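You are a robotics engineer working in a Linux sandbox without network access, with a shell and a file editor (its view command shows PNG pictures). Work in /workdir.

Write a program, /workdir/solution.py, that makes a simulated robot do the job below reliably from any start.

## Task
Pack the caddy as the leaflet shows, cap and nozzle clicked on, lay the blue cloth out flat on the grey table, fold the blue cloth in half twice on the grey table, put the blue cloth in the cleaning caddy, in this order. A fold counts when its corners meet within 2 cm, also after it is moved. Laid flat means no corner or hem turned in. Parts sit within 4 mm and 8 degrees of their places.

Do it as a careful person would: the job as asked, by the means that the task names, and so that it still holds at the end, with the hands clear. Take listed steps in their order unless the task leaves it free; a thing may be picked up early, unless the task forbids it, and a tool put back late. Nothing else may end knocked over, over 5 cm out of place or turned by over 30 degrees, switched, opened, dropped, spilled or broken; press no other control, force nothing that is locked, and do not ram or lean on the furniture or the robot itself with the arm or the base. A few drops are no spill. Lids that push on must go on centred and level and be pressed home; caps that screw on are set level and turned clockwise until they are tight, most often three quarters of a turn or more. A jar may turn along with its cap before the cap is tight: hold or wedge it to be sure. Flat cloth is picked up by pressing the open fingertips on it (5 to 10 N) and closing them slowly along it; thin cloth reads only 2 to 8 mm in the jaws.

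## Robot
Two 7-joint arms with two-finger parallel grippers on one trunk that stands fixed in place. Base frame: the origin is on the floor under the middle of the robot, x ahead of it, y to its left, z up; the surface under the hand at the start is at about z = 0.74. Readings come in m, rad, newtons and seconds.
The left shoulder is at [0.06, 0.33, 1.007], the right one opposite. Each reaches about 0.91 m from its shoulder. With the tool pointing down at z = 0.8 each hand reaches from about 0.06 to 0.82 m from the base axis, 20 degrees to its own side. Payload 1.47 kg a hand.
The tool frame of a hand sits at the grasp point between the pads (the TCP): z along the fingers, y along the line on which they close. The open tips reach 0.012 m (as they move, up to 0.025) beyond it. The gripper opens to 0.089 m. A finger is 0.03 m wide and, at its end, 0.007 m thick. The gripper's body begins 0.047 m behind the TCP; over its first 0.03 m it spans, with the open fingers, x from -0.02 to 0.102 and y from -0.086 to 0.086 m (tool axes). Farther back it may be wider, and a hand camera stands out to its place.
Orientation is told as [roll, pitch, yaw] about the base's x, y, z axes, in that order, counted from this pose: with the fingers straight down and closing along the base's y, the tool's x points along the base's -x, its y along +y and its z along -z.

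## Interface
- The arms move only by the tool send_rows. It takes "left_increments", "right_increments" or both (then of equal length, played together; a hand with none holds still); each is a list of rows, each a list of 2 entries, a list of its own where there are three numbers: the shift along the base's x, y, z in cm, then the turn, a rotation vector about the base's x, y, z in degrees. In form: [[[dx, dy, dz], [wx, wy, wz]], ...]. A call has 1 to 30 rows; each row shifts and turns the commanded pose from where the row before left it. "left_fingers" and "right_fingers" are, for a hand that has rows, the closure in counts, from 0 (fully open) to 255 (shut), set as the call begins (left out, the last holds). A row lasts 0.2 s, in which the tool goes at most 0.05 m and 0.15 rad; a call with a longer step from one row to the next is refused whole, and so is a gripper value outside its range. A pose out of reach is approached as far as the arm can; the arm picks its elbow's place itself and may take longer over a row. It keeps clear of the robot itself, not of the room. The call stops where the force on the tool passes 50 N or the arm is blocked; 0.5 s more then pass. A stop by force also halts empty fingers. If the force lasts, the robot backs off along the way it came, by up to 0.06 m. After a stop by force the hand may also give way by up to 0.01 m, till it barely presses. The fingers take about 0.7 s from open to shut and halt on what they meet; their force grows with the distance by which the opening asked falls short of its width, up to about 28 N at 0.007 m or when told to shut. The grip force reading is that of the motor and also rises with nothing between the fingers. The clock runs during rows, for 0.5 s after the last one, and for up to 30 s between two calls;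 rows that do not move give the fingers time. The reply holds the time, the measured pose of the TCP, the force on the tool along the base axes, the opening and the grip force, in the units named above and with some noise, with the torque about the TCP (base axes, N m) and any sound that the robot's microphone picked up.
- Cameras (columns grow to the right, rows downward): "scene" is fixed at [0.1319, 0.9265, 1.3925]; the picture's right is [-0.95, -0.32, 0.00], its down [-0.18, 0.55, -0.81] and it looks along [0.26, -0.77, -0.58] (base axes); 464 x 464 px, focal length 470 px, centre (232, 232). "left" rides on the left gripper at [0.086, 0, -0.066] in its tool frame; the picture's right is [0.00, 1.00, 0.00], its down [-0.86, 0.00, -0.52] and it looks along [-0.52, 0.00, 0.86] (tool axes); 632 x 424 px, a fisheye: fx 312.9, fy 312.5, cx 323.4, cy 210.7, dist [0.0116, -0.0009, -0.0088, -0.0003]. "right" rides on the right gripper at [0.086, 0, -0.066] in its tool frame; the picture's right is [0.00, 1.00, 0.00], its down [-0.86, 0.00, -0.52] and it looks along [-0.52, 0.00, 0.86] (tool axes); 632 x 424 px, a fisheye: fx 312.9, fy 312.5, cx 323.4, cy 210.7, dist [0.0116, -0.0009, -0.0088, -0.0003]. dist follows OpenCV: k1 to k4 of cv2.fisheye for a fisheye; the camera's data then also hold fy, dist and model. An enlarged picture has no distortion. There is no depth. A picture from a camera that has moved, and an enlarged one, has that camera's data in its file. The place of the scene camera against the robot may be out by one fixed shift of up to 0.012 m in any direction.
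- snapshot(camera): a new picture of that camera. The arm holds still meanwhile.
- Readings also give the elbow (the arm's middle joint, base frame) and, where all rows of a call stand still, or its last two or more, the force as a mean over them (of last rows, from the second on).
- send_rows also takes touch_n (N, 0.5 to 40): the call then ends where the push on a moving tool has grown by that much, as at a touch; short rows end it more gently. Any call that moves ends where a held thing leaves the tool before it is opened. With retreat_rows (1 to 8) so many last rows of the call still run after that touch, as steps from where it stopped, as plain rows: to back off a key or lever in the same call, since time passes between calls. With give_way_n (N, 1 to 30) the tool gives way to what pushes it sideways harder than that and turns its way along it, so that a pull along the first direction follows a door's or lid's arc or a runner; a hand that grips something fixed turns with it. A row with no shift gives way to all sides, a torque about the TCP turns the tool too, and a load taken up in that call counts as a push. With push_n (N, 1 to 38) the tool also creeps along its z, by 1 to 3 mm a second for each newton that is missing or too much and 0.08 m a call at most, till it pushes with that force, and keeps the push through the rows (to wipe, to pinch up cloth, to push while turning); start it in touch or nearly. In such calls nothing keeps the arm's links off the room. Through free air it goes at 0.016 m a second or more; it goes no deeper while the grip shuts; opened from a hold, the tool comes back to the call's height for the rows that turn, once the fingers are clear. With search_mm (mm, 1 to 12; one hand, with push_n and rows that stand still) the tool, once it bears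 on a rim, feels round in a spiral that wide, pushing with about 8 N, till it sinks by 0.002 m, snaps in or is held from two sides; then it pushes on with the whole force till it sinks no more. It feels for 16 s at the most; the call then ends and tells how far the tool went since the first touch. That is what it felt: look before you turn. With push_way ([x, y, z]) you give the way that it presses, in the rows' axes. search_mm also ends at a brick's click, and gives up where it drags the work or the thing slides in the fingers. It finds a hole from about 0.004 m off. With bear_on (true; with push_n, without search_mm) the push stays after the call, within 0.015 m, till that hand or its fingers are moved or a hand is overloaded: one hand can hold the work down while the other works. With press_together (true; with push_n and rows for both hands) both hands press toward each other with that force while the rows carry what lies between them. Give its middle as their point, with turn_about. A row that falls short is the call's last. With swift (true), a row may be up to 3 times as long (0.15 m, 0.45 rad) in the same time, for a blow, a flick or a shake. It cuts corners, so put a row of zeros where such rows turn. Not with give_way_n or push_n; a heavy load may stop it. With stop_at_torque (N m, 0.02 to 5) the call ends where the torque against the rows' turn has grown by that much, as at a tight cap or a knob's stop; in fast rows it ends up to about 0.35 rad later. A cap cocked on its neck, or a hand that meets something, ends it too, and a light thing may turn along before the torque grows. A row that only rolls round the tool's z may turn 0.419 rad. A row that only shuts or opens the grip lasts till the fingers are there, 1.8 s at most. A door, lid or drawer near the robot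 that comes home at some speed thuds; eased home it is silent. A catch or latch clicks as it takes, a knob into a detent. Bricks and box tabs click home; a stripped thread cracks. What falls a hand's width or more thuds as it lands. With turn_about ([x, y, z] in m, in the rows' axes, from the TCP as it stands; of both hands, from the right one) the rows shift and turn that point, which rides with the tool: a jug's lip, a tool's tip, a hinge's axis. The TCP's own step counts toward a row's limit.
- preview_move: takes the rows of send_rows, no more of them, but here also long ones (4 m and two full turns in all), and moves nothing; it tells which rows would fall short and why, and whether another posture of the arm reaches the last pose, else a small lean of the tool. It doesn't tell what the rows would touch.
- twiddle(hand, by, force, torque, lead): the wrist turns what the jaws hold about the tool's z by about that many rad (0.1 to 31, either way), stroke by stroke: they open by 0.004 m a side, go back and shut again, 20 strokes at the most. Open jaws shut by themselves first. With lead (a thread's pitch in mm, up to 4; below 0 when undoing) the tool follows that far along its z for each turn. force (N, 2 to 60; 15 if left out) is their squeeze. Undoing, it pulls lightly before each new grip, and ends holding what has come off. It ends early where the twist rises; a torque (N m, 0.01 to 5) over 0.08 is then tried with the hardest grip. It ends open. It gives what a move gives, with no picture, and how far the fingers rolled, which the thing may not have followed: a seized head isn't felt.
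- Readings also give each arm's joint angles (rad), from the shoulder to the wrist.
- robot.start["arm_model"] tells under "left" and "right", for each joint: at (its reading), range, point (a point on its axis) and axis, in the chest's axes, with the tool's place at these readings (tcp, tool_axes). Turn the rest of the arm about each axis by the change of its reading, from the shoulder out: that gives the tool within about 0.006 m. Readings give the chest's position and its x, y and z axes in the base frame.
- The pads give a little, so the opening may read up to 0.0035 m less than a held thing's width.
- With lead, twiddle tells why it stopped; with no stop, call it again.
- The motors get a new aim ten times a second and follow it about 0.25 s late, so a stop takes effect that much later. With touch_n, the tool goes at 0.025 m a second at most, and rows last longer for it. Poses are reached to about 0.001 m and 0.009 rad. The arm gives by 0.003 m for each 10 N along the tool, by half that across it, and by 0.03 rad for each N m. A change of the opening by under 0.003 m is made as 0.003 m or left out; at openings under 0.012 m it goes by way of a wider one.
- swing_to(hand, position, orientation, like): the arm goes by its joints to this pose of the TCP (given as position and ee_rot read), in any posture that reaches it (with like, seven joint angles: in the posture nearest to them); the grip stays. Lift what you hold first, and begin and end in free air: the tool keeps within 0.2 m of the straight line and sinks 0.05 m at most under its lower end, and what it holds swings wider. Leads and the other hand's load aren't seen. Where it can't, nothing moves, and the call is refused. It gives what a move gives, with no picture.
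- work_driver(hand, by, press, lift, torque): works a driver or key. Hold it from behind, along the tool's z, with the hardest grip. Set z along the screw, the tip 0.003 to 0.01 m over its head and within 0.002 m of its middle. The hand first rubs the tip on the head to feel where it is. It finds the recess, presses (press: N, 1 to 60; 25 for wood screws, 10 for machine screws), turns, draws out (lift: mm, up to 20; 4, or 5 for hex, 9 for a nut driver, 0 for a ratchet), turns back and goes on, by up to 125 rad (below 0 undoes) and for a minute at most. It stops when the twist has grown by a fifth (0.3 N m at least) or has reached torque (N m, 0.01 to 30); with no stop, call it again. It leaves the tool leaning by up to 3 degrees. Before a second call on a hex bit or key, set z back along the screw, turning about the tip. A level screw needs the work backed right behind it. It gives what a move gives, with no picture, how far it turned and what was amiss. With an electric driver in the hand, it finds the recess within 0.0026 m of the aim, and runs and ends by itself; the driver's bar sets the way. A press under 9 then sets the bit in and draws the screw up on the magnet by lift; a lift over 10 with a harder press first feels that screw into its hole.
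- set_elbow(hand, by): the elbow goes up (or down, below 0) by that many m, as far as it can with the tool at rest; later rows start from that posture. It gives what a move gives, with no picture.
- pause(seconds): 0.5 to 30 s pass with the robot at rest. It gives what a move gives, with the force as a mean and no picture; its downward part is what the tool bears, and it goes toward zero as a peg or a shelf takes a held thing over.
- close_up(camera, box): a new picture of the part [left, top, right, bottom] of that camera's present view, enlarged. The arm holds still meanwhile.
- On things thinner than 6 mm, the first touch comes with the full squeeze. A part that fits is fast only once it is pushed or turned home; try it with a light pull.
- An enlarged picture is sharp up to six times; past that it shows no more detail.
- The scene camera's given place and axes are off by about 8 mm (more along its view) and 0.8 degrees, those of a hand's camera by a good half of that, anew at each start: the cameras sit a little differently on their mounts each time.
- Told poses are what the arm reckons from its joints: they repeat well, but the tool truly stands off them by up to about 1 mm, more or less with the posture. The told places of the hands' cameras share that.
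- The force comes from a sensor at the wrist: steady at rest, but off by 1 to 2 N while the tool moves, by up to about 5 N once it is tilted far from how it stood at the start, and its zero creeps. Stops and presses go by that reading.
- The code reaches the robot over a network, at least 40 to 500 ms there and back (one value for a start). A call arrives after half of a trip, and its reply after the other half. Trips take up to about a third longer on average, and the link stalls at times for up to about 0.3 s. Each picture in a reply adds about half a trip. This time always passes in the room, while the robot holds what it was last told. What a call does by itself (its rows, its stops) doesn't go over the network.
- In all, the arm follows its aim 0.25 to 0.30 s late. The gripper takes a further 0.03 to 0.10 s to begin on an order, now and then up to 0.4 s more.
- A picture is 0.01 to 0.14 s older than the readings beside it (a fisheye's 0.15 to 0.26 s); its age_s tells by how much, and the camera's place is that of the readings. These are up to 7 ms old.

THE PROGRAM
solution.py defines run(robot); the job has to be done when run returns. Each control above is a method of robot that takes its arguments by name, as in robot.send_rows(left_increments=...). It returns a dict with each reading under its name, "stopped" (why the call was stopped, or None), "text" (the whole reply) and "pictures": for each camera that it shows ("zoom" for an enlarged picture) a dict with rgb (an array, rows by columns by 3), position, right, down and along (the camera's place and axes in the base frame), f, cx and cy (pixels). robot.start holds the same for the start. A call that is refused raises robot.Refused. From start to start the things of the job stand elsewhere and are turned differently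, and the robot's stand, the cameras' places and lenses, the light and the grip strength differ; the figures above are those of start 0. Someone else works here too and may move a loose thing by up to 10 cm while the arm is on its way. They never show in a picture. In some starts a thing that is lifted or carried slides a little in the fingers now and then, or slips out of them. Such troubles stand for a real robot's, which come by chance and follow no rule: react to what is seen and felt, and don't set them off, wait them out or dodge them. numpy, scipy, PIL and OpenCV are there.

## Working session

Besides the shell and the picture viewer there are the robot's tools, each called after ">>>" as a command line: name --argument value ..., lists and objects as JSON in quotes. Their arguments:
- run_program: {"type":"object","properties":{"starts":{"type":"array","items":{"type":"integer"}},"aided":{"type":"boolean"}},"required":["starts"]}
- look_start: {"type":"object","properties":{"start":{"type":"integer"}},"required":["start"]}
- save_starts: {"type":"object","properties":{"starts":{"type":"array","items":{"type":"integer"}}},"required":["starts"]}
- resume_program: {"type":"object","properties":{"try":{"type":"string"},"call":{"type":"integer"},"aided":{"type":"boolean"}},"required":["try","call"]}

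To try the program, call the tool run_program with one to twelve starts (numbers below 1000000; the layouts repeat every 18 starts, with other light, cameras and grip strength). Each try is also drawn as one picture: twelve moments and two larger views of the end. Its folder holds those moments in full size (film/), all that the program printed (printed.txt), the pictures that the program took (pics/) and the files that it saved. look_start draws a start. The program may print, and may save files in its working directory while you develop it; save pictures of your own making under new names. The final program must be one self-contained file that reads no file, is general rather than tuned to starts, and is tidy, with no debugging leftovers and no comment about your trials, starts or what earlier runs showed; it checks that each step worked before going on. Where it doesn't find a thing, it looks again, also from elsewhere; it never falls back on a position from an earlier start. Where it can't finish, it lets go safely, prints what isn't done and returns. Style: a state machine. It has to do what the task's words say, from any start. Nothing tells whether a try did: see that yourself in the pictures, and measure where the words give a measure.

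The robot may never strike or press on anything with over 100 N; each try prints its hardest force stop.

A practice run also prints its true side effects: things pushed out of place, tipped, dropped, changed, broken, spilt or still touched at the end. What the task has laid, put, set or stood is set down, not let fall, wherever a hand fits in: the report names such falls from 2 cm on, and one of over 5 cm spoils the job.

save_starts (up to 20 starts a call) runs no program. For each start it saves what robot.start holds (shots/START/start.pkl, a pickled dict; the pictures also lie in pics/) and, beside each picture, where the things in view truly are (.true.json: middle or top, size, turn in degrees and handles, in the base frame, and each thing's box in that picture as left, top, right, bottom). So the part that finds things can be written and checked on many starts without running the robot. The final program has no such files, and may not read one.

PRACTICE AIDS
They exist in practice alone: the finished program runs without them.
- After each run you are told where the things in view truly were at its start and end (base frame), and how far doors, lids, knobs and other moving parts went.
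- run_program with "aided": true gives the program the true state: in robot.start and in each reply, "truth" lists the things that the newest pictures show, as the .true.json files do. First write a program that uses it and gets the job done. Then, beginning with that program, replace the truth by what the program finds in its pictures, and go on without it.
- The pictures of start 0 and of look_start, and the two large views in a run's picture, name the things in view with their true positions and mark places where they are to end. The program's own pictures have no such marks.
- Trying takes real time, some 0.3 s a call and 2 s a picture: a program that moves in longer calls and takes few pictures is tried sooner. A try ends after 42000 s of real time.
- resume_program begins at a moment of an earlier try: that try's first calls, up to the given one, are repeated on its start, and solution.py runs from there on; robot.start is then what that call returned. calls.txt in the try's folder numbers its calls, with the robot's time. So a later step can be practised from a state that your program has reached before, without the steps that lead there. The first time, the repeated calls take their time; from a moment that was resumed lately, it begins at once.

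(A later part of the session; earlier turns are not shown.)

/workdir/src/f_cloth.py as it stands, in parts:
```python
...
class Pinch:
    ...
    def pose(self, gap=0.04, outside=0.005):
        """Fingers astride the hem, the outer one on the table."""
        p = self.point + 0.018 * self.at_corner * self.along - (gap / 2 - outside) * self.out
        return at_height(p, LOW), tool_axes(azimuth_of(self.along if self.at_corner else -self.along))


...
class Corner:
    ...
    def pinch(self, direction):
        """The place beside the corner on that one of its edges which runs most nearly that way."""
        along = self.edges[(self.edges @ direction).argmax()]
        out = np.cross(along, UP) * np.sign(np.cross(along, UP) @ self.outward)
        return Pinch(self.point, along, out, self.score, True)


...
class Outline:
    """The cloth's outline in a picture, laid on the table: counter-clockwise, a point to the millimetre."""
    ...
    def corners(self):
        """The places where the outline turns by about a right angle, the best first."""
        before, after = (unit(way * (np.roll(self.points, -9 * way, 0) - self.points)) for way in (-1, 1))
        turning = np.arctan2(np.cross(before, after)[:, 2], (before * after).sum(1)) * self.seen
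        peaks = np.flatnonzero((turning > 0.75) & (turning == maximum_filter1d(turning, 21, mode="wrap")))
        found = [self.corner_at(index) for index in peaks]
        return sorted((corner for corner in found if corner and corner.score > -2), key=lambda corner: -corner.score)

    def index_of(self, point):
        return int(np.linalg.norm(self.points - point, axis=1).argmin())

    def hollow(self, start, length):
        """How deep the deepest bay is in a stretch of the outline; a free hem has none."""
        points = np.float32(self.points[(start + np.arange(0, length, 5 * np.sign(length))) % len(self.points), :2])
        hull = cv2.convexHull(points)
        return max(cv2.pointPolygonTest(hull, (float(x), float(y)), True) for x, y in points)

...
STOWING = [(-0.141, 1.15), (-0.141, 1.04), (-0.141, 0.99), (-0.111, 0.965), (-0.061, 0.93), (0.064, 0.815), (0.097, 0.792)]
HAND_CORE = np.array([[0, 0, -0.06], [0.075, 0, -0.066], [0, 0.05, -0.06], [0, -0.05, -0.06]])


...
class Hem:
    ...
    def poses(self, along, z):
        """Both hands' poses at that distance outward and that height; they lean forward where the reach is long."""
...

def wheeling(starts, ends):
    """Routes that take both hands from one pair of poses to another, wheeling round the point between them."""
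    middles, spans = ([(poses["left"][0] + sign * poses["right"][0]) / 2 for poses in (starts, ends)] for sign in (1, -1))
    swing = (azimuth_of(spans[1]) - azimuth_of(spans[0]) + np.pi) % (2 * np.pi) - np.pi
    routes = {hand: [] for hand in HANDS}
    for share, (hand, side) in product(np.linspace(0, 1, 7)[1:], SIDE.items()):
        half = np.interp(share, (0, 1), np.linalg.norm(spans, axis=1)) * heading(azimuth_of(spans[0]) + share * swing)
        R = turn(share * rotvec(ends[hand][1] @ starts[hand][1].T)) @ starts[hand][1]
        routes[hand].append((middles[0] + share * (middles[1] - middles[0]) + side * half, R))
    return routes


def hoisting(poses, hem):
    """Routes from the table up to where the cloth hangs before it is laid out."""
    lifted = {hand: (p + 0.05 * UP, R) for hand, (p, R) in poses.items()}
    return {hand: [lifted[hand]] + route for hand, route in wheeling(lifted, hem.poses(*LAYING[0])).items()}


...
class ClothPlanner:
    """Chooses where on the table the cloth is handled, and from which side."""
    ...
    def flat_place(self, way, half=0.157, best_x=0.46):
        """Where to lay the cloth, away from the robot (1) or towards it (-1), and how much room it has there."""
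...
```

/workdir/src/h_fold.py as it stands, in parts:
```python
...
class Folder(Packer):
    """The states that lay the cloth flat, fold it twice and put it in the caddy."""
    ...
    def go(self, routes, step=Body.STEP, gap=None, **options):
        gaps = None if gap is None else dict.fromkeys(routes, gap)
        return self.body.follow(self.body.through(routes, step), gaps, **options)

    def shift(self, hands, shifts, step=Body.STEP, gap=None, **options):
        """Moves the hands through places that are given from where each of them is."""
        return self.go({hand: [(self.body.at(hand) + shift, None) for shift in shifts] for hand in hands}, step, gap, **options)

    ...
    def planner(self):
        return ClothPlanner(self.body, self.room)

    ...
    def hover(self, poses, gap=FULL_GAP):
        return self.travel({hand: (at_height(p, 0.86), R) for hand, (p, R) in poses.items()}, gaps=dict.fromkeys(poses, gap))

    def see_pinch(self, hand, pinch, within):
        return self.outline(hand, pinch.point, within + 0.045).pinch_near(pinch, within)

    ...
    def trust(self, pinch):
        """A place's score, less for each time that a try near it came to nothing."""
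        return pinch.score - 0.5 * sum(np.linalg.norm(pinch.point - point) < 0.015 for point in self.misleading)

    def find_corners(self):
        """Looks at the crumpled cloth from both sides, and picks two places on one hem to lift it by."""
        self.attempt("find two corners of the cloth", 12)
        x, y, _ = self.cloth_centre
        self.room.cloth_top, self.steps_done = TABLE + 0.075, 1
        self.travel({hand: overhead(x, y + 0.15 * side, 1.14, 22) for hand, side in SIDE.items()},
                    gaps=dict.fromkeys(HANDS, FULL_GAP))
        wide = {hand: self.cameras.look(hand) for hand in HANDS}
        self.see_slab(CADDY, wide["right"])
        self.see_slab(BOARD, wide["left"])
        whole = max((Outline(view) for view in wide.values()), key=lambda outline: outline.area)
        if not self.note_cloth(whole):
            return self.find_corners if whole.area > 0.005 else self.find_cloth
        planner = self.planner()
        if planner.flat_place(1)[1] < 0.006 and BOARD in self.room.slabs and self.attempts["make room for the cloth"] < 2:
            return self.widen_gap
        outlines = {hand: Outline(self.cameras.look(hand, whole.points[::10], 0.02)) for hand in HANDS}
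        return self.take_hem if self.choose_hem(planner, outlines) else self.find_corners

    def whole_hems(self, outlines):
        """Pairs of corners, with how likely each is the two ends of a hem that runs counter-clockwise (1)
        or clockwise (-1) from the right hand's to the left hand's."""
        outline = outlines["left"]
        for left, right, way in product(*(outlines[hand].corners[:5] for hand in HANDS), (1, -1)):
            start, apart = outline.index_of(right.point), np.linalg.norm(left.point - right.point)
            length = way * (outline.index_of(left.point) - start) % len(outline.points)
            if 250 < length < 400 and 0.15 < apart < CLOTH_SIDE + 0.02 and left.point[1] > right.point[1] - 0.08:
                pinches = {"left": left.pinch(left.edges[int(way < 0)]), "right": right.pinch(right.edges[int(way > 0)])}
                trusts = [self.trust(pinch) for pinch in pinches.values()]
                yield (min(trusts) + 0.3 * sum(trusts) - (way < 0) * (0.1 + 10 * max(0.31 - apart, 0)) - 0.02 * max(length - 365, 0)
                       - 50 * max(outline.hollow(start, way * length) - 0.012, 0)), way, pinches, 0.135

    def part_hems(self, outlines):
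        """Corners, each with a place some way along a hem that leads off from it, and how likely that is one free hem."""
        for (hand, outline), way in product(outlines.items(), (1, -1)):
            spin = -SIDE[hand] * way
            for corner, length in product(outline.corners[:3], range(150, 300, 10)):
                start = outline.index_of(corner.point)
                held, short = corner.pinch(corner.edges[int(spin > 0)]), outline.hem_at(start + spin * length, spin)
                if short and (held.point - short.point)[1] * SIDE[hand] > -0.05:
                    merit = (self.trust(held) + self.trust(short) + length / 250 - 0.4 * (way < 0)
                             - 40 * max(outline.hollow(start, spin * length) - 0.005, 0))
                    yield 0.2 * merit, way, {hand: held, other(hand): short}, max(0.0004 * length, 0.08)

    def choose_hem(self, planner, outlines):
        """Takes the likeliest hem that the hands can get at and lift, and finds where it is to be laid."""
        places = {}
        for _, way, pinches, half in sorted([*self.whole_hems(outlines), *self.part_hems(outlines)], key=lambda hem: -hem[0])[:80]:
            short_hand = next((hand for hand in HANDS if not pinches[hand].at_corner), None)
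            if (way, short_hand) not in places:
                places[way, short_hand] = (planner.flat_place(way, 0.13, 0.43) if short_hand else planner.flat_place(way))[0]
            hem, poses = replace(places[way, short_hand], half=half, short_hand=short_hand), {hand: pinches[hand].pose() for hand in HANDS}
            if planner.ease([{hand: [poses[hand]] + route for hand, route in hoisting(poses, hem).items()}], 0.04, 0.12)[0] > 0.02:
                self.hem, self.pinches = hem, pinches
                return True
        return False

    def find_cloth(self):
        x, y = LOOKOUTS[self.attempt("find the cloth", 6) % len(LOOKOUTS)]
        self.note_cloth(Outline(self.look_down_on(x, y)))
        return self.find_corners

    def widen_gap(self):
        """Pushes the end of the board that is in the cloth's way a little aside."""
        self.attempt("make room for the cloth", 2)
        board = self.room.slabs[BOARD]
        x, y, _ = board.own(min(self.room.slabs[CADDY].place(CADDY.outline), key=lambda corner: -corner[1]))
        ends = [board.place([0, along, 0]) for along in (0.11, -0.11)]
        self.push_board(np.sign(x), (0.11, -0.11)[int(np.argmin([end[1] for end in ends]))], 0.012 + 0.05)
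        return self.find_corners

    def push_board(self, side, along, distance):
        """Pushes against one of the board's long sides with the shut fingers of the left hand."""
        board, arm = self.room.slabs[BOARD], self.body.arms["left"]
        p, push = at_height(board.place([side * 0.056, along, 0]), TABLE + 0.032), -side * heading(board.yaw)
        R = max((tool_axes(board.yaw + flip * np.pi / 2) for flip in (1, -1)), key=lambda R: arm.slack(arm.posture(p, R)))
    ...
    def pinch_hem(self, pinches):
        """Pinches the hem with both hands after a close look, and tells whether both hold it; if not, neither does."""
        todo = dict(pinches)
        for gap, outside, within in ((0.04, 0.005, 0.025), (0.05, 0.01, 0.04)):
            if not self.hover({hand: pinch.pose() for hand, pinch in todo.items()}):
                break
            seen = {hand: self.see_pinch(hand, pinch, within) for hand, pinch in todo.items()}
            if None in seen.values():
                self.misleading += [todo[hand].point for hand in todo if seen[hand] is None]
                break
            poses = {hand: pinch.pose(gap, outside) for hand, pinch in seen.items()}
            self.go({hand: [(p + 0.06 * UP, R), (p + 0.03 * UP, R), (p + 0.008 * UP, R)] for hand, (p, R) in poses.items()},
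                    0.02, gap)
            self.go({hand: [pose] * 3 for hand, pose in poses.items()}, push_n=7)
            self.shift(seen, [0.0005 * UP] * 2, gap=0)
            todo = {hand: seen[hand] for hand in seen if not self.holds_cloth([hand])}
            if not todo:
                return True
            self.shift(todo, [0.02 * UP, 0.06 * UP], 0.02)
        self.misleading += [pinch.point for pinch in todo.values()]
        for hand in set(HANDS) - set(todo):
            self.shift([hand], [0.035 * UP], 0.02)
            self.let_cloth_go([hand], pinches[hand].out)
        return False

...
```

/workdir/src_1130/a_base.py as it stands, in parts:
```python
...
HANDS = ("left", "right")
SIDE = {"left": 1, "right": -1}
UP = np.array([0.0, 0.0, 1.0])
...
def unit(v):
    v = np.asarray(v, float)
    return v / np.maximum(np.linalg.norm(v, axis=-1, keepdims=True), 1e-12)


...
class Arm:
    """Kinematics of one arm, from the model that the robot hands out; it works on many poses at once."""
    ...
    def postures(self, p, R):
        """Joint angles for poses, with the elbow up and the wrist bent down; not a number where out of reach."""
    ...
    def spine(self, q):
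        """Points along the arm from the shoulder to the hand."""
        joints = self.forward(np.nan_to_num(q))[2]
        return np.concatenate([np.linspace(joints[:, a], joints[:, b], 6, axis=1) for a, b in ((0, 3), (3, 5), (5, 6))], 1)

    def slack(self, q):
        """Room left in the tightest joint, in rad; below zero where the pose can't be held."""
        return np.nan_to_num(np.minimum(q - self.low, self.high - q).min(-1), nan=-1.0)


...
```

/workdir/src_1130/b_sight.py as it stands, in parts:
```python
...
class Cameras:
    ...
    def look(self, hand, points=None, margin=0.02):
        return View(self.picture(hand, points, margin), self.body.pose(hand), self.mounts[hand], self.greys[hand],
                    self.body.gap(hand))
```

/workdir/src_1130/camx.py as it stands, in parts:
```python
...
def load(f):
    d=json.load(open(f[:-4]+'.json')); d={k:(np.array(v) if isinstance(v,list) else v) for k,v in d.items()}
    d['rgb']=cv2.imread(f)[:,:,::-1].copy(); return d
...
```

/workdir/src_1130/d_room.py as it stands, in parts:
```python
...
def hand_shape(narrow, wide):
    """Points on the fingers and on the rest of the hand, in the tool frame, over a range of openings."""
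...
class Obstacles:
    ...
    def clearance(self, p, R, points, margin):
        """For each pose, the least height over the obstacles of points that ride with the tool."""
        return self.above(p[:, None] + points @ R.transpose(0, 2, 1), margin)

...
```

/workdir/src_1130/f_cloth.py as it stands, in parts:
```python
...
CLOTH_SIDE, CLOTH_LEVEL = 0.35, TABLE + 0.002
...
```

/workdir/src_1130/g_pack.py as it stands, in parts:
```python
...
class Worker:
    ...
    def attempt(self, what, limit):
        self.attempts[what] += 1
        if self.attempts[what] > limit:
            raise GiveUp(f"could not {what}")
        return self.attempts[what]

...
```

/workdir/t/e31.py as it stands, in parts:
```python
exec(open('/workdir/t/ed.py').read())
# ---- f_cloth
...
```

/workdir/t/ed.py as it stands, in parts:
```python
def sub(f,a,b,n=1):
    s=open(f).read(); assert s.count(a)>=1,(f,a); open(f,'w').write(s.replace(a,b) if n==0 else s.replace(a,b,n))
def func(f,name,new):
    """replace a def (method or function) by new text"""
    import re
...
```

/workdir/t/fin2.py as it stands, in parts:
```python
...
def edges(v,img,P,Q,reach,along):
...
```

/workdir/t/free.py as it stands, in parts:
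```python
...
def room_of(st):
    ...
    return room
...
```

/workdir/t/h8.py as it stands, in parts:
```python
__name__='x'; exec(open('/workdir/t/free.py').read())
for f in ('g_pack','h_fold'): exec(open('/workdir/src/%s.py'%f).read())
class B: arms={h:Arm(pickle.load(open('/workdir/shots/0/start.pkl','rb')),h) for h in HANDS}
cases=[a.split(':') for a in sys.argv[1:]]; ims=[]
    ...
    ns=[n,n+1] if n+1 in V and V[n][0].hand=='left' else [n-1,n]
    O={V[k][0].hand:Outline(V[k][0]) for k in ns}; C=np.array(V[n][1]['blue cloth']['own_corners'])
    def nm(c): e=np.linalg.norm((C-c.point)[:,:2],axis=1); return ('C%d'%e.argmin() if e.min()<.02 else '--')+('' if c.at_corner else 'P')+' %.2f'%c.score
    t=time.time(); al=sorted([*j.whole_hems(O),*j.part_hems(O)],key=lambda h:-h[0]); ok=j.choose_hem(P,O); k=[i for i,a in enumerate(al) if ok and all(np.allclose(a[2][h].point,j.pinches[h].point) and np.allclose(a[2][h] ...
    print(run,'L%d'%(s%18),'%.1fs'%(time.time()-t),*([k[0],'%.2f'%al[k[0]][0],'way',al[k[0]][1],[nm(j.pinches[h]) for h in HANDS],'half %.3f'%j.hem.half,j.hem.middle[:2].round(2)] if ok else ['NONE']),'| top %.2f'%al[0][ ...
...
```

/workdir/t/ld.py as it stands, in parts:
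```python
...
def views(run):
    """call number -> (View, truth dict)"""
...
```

View /workdir/v/a.png

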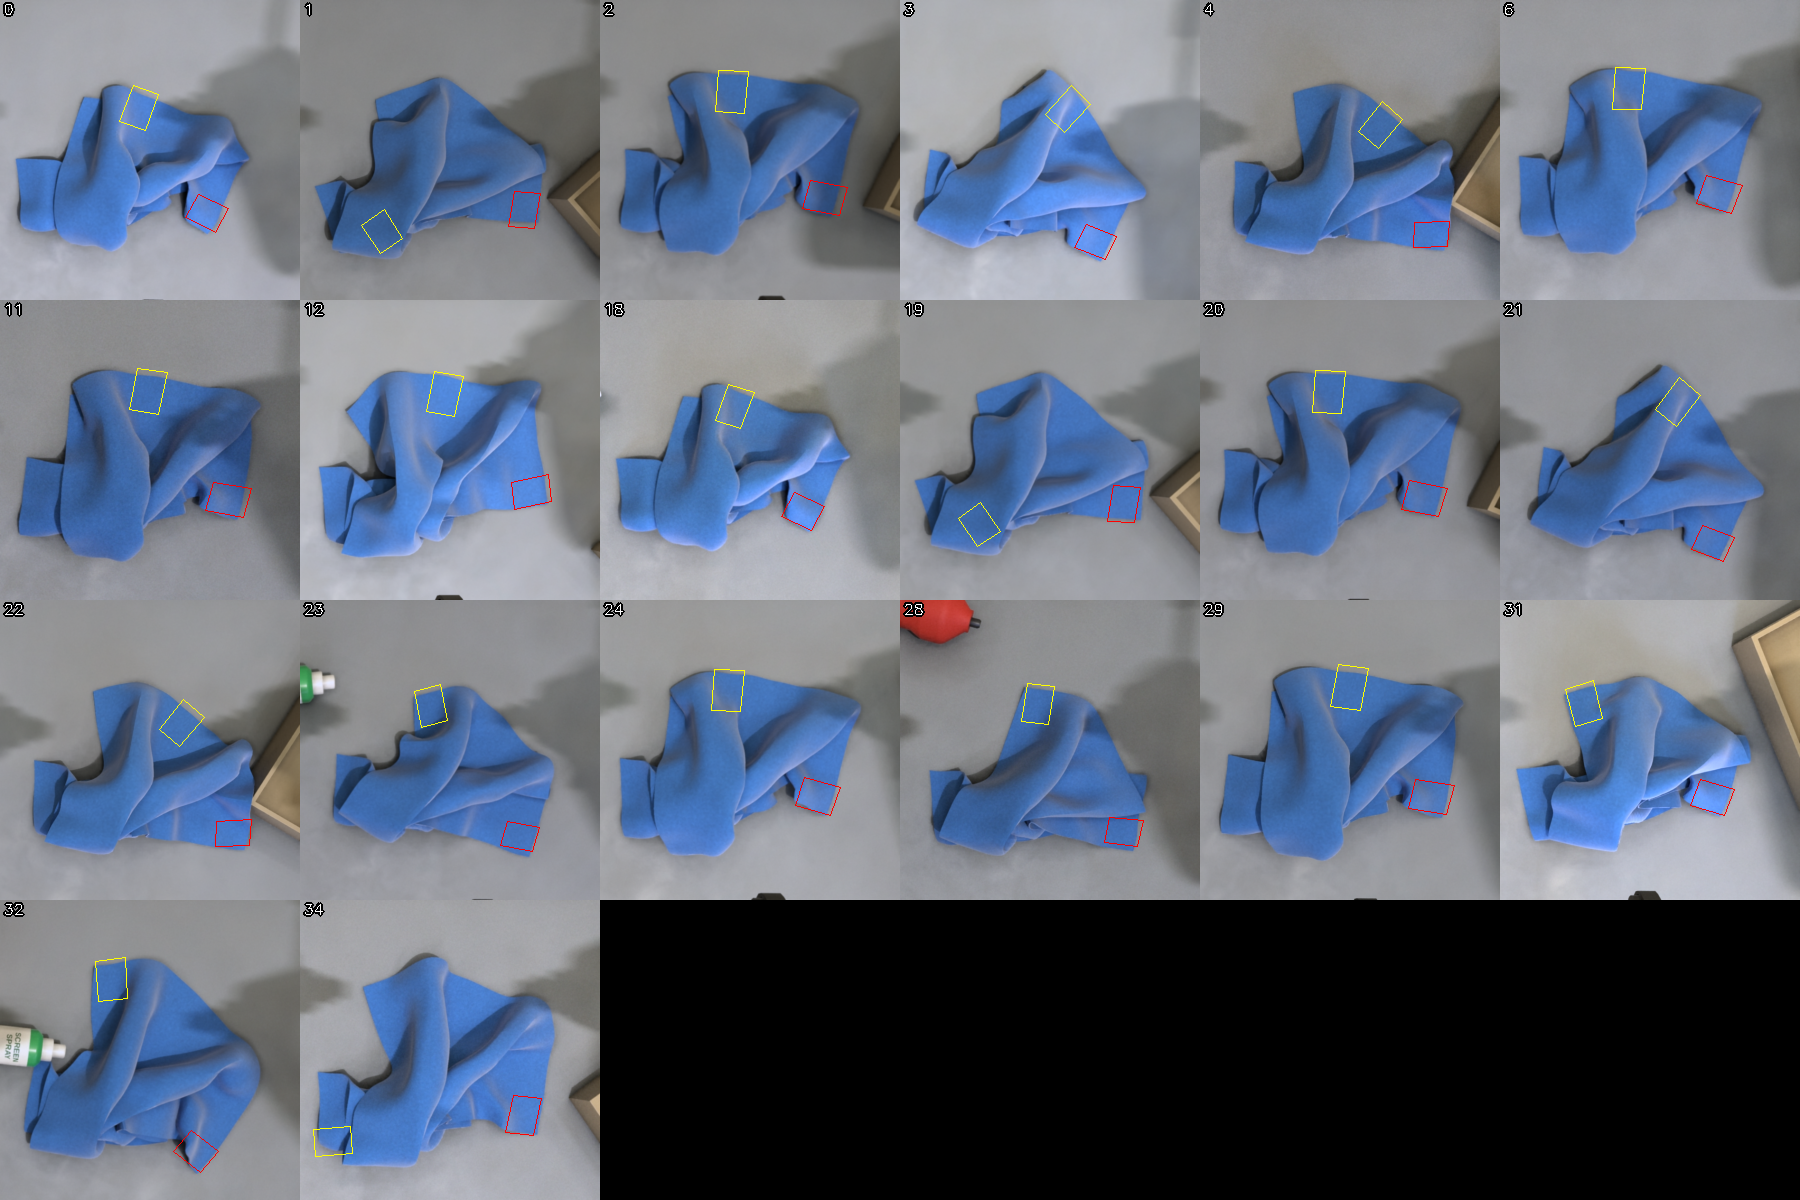

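```bash
cd /workdir; cat > t/h9.py <<'EOF'
__name__='x'; exec(open('/workdir/t/free.py').read())
for f in ('g_pack','h_fold'): exec(open('/workdir/src/%s.py'%f).read())
class B: arms={h:Arm(pickle.load(open('/workdir/shots/0/start.pkl','rb')),h) for h in HANDS}
fingers,rest=hand_shape(0,.04)
for run,n in [a.split(':') for a in sys.argv[2:]]:
    n=int(n); s=int(run.split('start')[1].split('_')[0]); V=views(run); room=room_of(s%18); P=ClothPlanner(B,room); j=Folder.__new__(Folder); j.misleading=[]
    ns=[n,n+1] if n+1 in V and V[n][0].hand=='left' else [n-1,n]
    O={V[k][0].hand:Outline(V[k][0]) for k in ns}; C=np.array(V[n][1]['blue cloth']['own_corners'])
    def nm(c): e=np.linalg.norm((C-c.point)[:,:2],axis=1); return ('C%d'%e.argmin() if e.min()<.02 else '--')+('' if c.at_corner else 'P')+' %.2f'%c.score
    print(run,[(nm(c.pinch(c.edges[0]))) for c in O['left'].corners[:4]]); seen=Counter()
    for m,way,pn,half in sorted([*j.whole_hems(O),*j.part_hems(O)],key=lambda h:-h[0]):
        sh=next((h for h in HANDS if not pn[h].at_corner),None); key=(way,sh,[nm(pn[h])[:2] for h in HANDS if pn[h].at_corner][0]); seen[key]+=1
        if seen[key]>int(sys.argv[1]) or m<.15: continue
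        hem=replace((P.flat_place(way,.13,.43) if sh else P.flat_place(way))[0],half=half,short_hand=sh); poses={h:pn[h].pose() for h in HANDS}; r={h:[poses[h]]+x for h,x in hoisting(poses,hem).items()}
        line='  %.2f way %d %s half %.3f'%(m,way,[nm(pn[h]) for h in HANDS],half); sp=[]; co=[]
        for h in HANDS:
            p,R=(np.array(c) for c in zip(*r[h])); q=B.arms[h].postures(p,R); sp.append(B.arms[h].spine(q)); co.append(p[:,None]+HAND_CORE@R.transpose(0,2,1))
            line+=' | %s f%.0f r%.0f sl%.2f'%(h[0],1000*P.obstacles.clearance(p+.004*UP,R,fingers,.0025).min(),1000*P.obstacles.clearance(p,R,rest,.008).min(),B.arms[h].slack(q).min())
        print(line,'spine',*[(1000*np.linalg.norm(a[0][:,:,None]-a[1][:,None],axis=-1).reshape(8,-1).min(1)).astype(int)[[0,2,3,4,7]] for a in(sp,co)])
EOF
python t/h9.py 2 030_start0:121 030_start1:158 030_start3:129 030_start6:145 025_start34:14
```

```text
030_start0 ['C0 0.63', 'C2 0.22', '-- -0.20', 'C3 -1.17']
  0.42 way 1 ['--P 0.70', 'C2 0.50'] half 0.088 | l f6 r48 sl0.37 | r f6 r48 sl0.60 spine [134 143 149 156 176] [ 65  80  97  98 101]
  0.37 way 1 ['--P 0.51', 'C2 0.50'] half 0.084 | l f6 r48 sl0.37 | r f6 r48 sl0.60 spine [126 135 141 148 168] [57 72 89 89 93]
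  0.33 way 1 ['C0 0.63', '--P 0.73'] half 0.080 | l f6 r48 sl0.79 | r f6 r48 sl0.48 spine [134 139 143 147 159] [32 38 47 59 85]
  0.32 way 1 ['C0 0.63', '--P 0.65'] half 0.084 | l f6 r48 sl0.79 | r f6 r48 sl0.49 spine [141 145 150 154 167] [37 45 56 67 93]
  0.22 way -1 ['C0 0.63', '--P 0.38'] half 0.080 | l f6 r48 sl0.20 | r f6 r48 sl0.33 spine [ 95 110 123 135 160] [38 58 61 65 85]
  0.19 way -1 ['C0 0.63', '--P -0.15'] half 0.100 | l f6 r48 sl0.25 | r f6 r48 sl0.35 spine [128 146 162 176 200] [ 49  72  97 114 125]
030_start1 ['C2 0.78', '-- -0.20', 'C3 -0.31', 'C0 -0.71']
  0.46 way 1 ['--P 0.61', 'C2 0.79'] half 0.100 | l f6 r48 sl0.59 | r f-23 r19 sl0.69 spine [171 177 181 186 200] [ 93 108 114 117 125]
  0.35 way 1 ['--P 0.08', 'C2 0.79'] half 0.096 | l f6 r48 sl0.58 | r f-23 r19 sl0.69 spine [166 171 175 179 192] [ 90 103 107 110 117]
  0.21 way 1 ['C3 -0.31', '--P 0.43'] half 0.100 | l f6 r48 sl0.77 | r f-23 r19 sl-0.09 spine [171 175 180 185 199] [ 89 104 113 116 125]
  0.20 way 1 ['C3 -0.31', '--P 0.32'] half 0.104 | l f6 r48 sl0.77 | r f-23 r19 sl-0.08 spine [175 181 186 191 207] [ 93 109 122 124 133]
  0.15 way -1 ['--P -0.34', 'C2 0.79'] half 0.080 | l f6 r48 sl0.19 | r f6 r19 sl0.15 spine [161 159 157 156 160] [89 87 85 84 85]
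030_start3 ['C2 0.76', '-- 0.28', '-- -0.39', '-- -0.65']
  0.61 way 1 ['-- 0.28', 'C2 0.83'] half 0.135 | l f6 r48 sl0.91 | r f6 r48 sl0.35 spine [171 190 207 223 270] [ 58  64  72  81 120]
  0.41 way 1 ['--P 0.36', 'C2 0.83'] half 0.084 | l f6 r48 sl0.42 | r f6 r48 sl0.35 spine [148 155 159 161 168] [ 97 100  96  93  93]
  0.40 way 1 ['--P 0.30', 'C2 0.83'] half 0.088 | l f6 r48 sl0.42 | r f6 r48 sl0.35 spine [156 162 166 169 176] [102 109 105 101 101]
  0.35 way 1 ['-- 0.28', '--P 0.65'] half 0.092 | l f6 r48 sl0.90 | r f6 r48 sl-0.05 spine [155 162 166 171 183] [ 85  90  94  99 109]
  0.30 way -1 ['C2 0.76', '--P 0.46'] half 0.088 | l f6 r48 sl0.28 | r f6 r48 sl0.30 spine [112 127 141 156 175] [ 94  95  95  96 101]
  0.27 way -1 ['C2 0.76', '--P 0.36'] half 0.084 | l f6 r48 sl0.27 | r f6 r48 sl0.29 spine [108 121 134 149 167] [87 86 86 87 93]
  0.21 way 1 ['-- 0.28', '--P -0.07'] half 0.096 | l f6 r48 sl0.90 | r f6 r48 sl-0.06 spine [161 168 174 178 191] [ 94  98 102 107 117]
  0.19 way -1 ['C1P 0.05', 'C2 0.83'] half 0.080 | l f6 r48 sl0.27 | r f6 r48 sl0.29 spine [135 136 139 143 160] [66 67 69 72 85]
  0.16 way -1 ['C1P -0.04', 'C2 0.83'] half 0.080 | l f6 r48 sl0.27 | r f6 r48 sl0.29 spine [125 128 133 138 160] [56 59 63 67 85]
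030_start6 ['C2 0.38', '-- 0.20', 'C0 0.06', '-- -0.06']
  0.41 way 1 ['--P 0.43', 'C2 0.76'] half 0.088 | l f6 r48 sl0.43 | r f6 r48 sl0.52 spine [133 140 147 154 176] [ 58  75  93  94 101]
  0.41 way 1 ['--P 0.38', 'C2 0.76'] half 0.092 | l f6 r48 sl0.44 | r f6 r48 sl0.51 spine [140 147 154 162 184] [ 64  81  99 102 109]
  0.16 way -1 ['--P -0.14', 'C2 0.76'] half 0.096 | l f6 r48 sl0.32 | r f6 r48 sl0.32 spine [169 173 177 181 192] [ 75  80  87  96 117]
  0.16 way 1 ['C0 0.06', '--P 0.49'] half 0.080 | l f6 r48 sl0.79 | r f6 r48 sl0.41 spine [135 139 143 147 159] [47 47 52 61 85]
  0.16 way 1 ['C0 0.06', '--P 0.48'] half 0.080 | l f6 r48 sl0.78 | r f6 r48 sl0.41 spine [128 134 139 144 159] [44 44 48 57 85]
  0.15 way -1 ['C2 0.38', '--P 0.06'] half 0.080 | l f6 r48 sl0.30 | r f6 r48 sl0.30 spine [ 71  92 110 129 159] [34 52 59 65 85]
025_start34 ['C3 0.75', 'C2 0.74', 'C0 0.06', '-- -1.01']
  1.18 way 1 ['C3 0.75', 'C2 0.74'] half 0.135 | l f6 r48 sl0.84 | r f6 r-39 sl0.55 spine [197 209 221 233 270] [112 105 101 100 120]
  0.49 way 1 ['C3 0.75', '--P 0.73'] half 0.116 | l f6 r48 sl0.84 | r f6 r-39 sl-0.04 spine [179 188 196 205 231] [ 97 116 125 132 157]
  0.47 way 1 ['C3 0.75', '--P 0.70'] half 0.112 | l f6 r48 sl0.84 | r f6 r-23 sl-0.04 spine [175 183 191 199 223] [ 95 111 117 124 149]
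  0.39 way 1 ['--P 0.56', 'C2 0.74'] half 0.084 | l f6 r48 sl0.41 | r f6 r-39 sl0.54 spine [128 137 143 149 168] [73 75 76 79 93]
  0.38 way 1 ['--P 0.53', 'C2 0.74'] half 0.088 | l f6 r48 sl0.43 | r f6 r-39 sl0.54 spine [136 144 151 157 176] [ 81  84  85  87 101]
  0.22 way -1 ['--P 0.02', 'C2 0.74'] half 0.112 | l f6 r48 sl0.34 | r f6 r48 sl0.35 spine [204 212 218 222 224] [ 84  87  96 109 149]
  0.21 way -1 ['--P 0.02', 'C2 0.74'] half 0.116 | l f6 r48 sl0.35 | r f6 r48 sl0.35 spine [203 213 220 226 232] [ 83  87  98 113 157]
  0.18 way -1 ['C3 0.75', '--P 0.31'] half 0.084 | l f6 r48 sl0.30 | r f6 r48 sl0.02 spine [ 87  98 112 128 167] [39 43 52 63 93]
  0.17 way -1 ['C0 0.06', '--P 0.71'] half 0.080 | l f6 r48 sl0.30 | r f6 r48 sl0.30 spine [ 80  98 114 128 159] [24 40 46 54 85]
  0.16 way 1 ['--P -0.03', 'C3 0.38'] half 0.112 | l f6 r48 sl0.00 | r f6 r48 sl0.06 spine [135 154 171 186 224] [ 69  80  92 106 149]
  0.16 way 1 ['--P -0.00', 'C3 0.38'] half 0.108 | l f6 r48 sl0.02 | r f6 r48 sl0.06 spine [128 146 163 178 216] [ 64  74  86 100 141]
```

```bash
cd /workdir; cat > t/e32.py <<'EOF'
exec(open('/workdir/t/ed.py').read())
sub(F,'''HAND_CORE = np.array([[0, 0, -0.06], [0.075, 0, -0.066], [0, 0.05, -0.06], [0, -0.05, -0.06]])
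''','')
func(F,'ease','''    def has_room(self, p, R, gap):
        """For each pose, whether the hand keeps clear of what stands on the table."""
        fingers, rest = hand_shape(0.0, gap)
        return ((self.obstacles.clearance(p + 0.004 * UP, R, fingers, 0.0025) > 0)
                & (self.obstacles.clearance(p, R, rest, 0.008) > 0))

    def ease(self, options, gap=0.05, apart=0.0):
        """For each option, a route for each hand in it: the joints' slack, less where a hand comes too near something
        or the arms too near each other; below zero it can't be done."""
        eases, spines = [], []
        for hand in options[0]:
            p, R = (np.array(column) for column in zip(*(pose for option in options for pose in option[hand])))
            q = self.arms[hand].postures(p, R)
            ease = np.where(self.has_room(p, R, gap), np.minimum(self.arms[hand].slack(q), 0.3), -0.5).reshape(len(options), -1)
            wraps = (np.abs(np.diff(q[:, 6].reshape(ease.shape), axis=1)) > np.pi).any(1)
            eases.append(np.where(wraps, -0.5, ease.min(1)))
            spines.append(self.arms[hand].spine(q))
        if len(spines) == 2:
            distances = np.linalg.norm(spines[0][:, :, None] - spines[1][:, None], axis=-1)
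            eases.append(8 * (distances.reshape(len(options), -1).min(1) - apart))
        return np.min(eases, axis=0)
''')
sub(F,'''def wheeling(''','''def hands_apart(poses, gap):
    """The least distance between the two hands."""
    left, right = (p + hand_shape(0.0, gap)[1] @ R.T for p, R in poses.values())
    return np.linalg.norm(left[:, None] - right, axis=-1).min()


def wheeling(''')
func(H,'whole_hems','''    def whole_hems(self, outlines):
        """Pairs of corners, with how likely each is the two ends of a hem that runs counter-clockwise (1)
        or clockwise (-1) from the right hand's to the left hand's."""
        outline = outlines["left"]
        for left, right, way in product(*(outlines[hand].corners[:5] for hand in HANDS), (1, -1)):
            start, apart = outline.index_of(right.point), np.linalg.norm(left.point - right.point)
            length = way * (outline.index_of(left.point) - start) % len(outline.points)
            if 250 < length < 400 and 0.15 < apart < CLOTH_SIDE + 0.02 and left.point[1] > right.point[1] - 0.08:
                pinches = {"left": left.pinch(left.edges[int(way < 0)]), "right": right.pinch(right.edges[int(way > 0)])}
                trusts, straight = [self.trust(pinch) for pinch in pinches.values()], apart > max(0.32, length / 1100)
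                merit = (min(trusts) + 0.3 * sum(trusts) + (0.4 if straight else -0.3) - (way < 0) * (0.1 if straight else 0.6)
                         - 50 * max(outline.hollow(start, way * length) - 0.012, 0) - 0.02 * max(length - 365, 0))
                yield merit, way, pinches, 0.135
''')
sub(H,'length / 250 - 0.4 * (way < 0)','length / 400 + 0.3 - 0.4 * (way < 0)')
func(H,'choose_hem','''    def choose_hem(self, planner, outlines):
        """Takes the likeliest hem that the hands can get at and lift, and finds where it is to be laid;
        the cloth is first drawn clear where a likely one lies too close to something."""
        places = {}
        for merit, way, pinches, half in sorted([*self.whole_hems(outlines), *self.part_hems(outlines)], key=lambda hem: -hem[0])[:80]:
            short_hand = next((hand for hand in HANDS if not pinches[hand].at_corner), None)
            if (way, short_hand) not in places:
                places[way, short_hand] = (planner.flat_place(way, 0.13, 0.43) if short_hand else planner.flat_place(way))[0]
            self.hem, poses = replace(places[way, short_hand], half=half, short_hand=short_hand), {hand: pinches[hand].pose() for hand in HANDS}
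            self.pinches = {hand: pinches[hand] for hand, (p, R) in poses.items() if planner.has_room(p[None], R[None], 0.04)[0]}
            if len(self.pinches) == 1 and merit > 0.33 and self.attempts["draw the cloth clear"] < 3:
                return self.draw_clear
            routes = {hand: [poses[hand]] + route for hand, route in hoisting(poses, self.hem).items()}
            if len(self.pinches) == 2 and hands_apart(poses, 0.05) > 0.02 and planner.ease([routes], 0.04, 0.12)[0] > 0.02:
                return self.take_hem
        return self.find_corners

    def draw_clear(self):
        """Presses the fingertips on the place that is free, and draws the cloth towards that hand's side."""
        self.attempt("draw the cloth clear", 3)
        (hand, pinch), = self.pinches.items()
        p, R = pinch.pose(0.02, -0.008)
        way = 0.085 * unit(SIDE[hand] * self.hem.line + 2 * (self.hem.middle - self.cloth_centre))
        if self.hover({hand: (p, R)}, 0.02) and self.see_pinch(hand, pinch, 0.025):
            self.go({hand: [(p + z * UP, R) for z in (0.06, 0.03, 0.008)]}, 0.02)
            self.go({hand: [(p, R)] * 3}, push_n=5)
            self.shift([hand], [way], 0.008, push_n=5)
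            self.shift([hand], [0.02 * UP, 0.08 * UP], 0.02)
            self.cloth_centre = self.cloth_centre + way / 2
        return self.find_corners
''')
sub(H,'''        outlines = {hand: Outline(self.cameras.look(hand, whole.points[::10], 0.02)) for hand in HANDS}
        return self.take_hem if self.choose_hem(planner, outlines) else self.find_corners
''','''        return self.choose_hem(planner, {hand: Outline(self.cameras.look(hand, whole.points[::10], 0.02)) for hand in HANDS})
''')
sub(H,'''for hand, pinch in todo.items()}):
                break''','''for hand, pinch in todo.items()}, gap):
                break''')
sub(H,'''for hand, (p, R) in poses.items()},
                    0.02, gap)''','''for hand, (p, R) in poses.items()}, 0.02)''')
EOF
python t/e32.py; sed -i 's/ok=j.choose_hem(P,O);/j.attempts=Counter(); st=j.choose_hem(P,O).__name__; ok=st=="take_hem";/; s/\[.NONE.\]/[st,list(j.pinches)]/; s/.half %.3f.%j.hem.half,/"half %.3f apart %.0f"%(j.hem.half,1000*hands_apart({h:j.pinches[h].pose() for h in HANDS},.05)),/' t/h8.py
python t/h8.py 030_start0:121 030_start1:158 030_start2:167 030_start3:129 030_start4:148 030_start6:145 030_start11:146 030_start12:143 $(for s in 18 19 20 21 22 23 24 28 29 31 32 34; do echo 025_start$s:14; done)
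```

```text
030_start0 L0 4.3s 12 0.21 way 1 ['--P -0.43', 'C2 0.50'] half 0.112 apart 28 [ 0.43 -0.03] | top 0.41 1 ['--P 0.70', 'C2 0.50']
030_start1 L1 1.5s draw_clear ['left'] | top 0.45 1 ['--P 0.61', 'C2 0.79']
030_start2 L2 1.5s 0 0.39 way 1 ['--P 0.55', 'C2 0.49'] half 0.096 apart 25 [0.43 0.01] | top 0.39 1 ['--P 0.55', 'C2 0.49']
030_start3 L3 1.6s 0 0.40 way 1 ['--P 0.36', 'C2 0.83'] half 0.084 apart 36 [ 0.43 -0.  ] | top 0.40 1 ['--P 0.36', 'C2 0.83']
030_start4 L4 4.4s 4 0.22 way -1 ['C0 0.15', '--P 0.79'] half 0.116 apart 80 [0.46 0.09] | top 0.28 1 ['--P 0.70', 'C2 0.15']
030_start6 L6 1.6s 7 0.32 way 1 ['--P -0.08', 'C2 0.76'] half 0.096 apart 20 [0.43 0.  ] | top 0.41 1 ['--P 0.43', 'C2 0.76']
030_start11 L11 1.5s 1 0.43 way 1 ['--P 0.56', 'C2 0.70'] half 0.092 apart 25 [0.43 0.  ] | top 0.45 1 ['--P 0.70', 'C2 0.70']
030_start12 L12 3.5s 6 0.33 way 1 ['--P 0.52', 'C2 0.78'] half 0.100 apart 28 [0.43 0.  ] | top 0.37 1 ['--P 0.64', 'C2 0.78']
025_start18 L0 3.3s 11 0.21 way 1 ['C3P -0.34', 'C2 0.36'] half 0.112 apart 29 [ 0.43 -0.03] | top 0.39 1 ['--P 0.74', 'C2 0.36']
025_start19 L1 1.7s draw_clear ['left'] | top 0.45 1 ['--P 0.61', 'C2 0.79']
025_start20 L2 1.6s 0 0.44 way 1 ['--P 0.54', 'C2 0.74'] half 0.096 apart 24 [0.43 0.01] | top 0.44 1 ['--P 0.54', 'C2 0.74']
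025_start21 L3 1.6s 0 0.39 way 1 ['--P 0.32', 'C2 0.79'] half 0.088 apart 42 [ 0.43 -0.  ] | top 0.39 1 ['--P 0.32', 'C2 0.79']
025_start22 L4 3.1s 3 0.23 way 1 ['--P 0.41', 'C2 0.17'] half 0.084 apart 20 [0.43 0.09] | top 0.28 1 ['--P 0.67', 'C2 0.17']
025_start23 L5 1.9s 0 0.76 way 1 ['C3 0.62', 'C2 0.85'] half 0.135 apart 49 [0.46 0.06] | top 0.76 1 ['C3 0.62', 'C2 0.85']
025_start24 L6 1.8s 7 0.32 way 1 ['--P -0.05', 'C2 0.72'] half 0.096 apart 20 [0.43 0.  ] | top 0.41 1 ['--P 0.50', 'C2 0.72']
025_start28 L10 5.2s 16 0.30 way 1 ['--P 0.20', 'C2 0.73'] half 0.092 apart 41 [0.43 0.  ] | top 0.56 1 ['C3 0.53', 'C2 0.73']
025_start29 L11 1.8s 2 0.44 way 1 ['--P 0.57', 'C2 0.74'] half 0.092 apart 26 [0.43 0.  ] | top 0.46 1 ['--P 0.71', 'C2 0.74']
025_start31 L13 2.2s 0 0.80 way 1 ['C3 0.89', 'C2 0.64'] half 0.135 apart 43 [0.45 0.04] | top 0.80 1 ['C3 0.89', 'C2 0.64']
025_start32 L14 2.2s 0 0.70 way 1 ['C3 0.59', 'C2 0.79'] half 0.135 apart 67 [0.46 0.1 ] | top 0.70 1 ['C3 0.59', 'C2 0.79']
025_start34 L16 2.1s draw_clear ['left'] | top 0.88 1 ['C3 0.75', 'C2 0.74']
```

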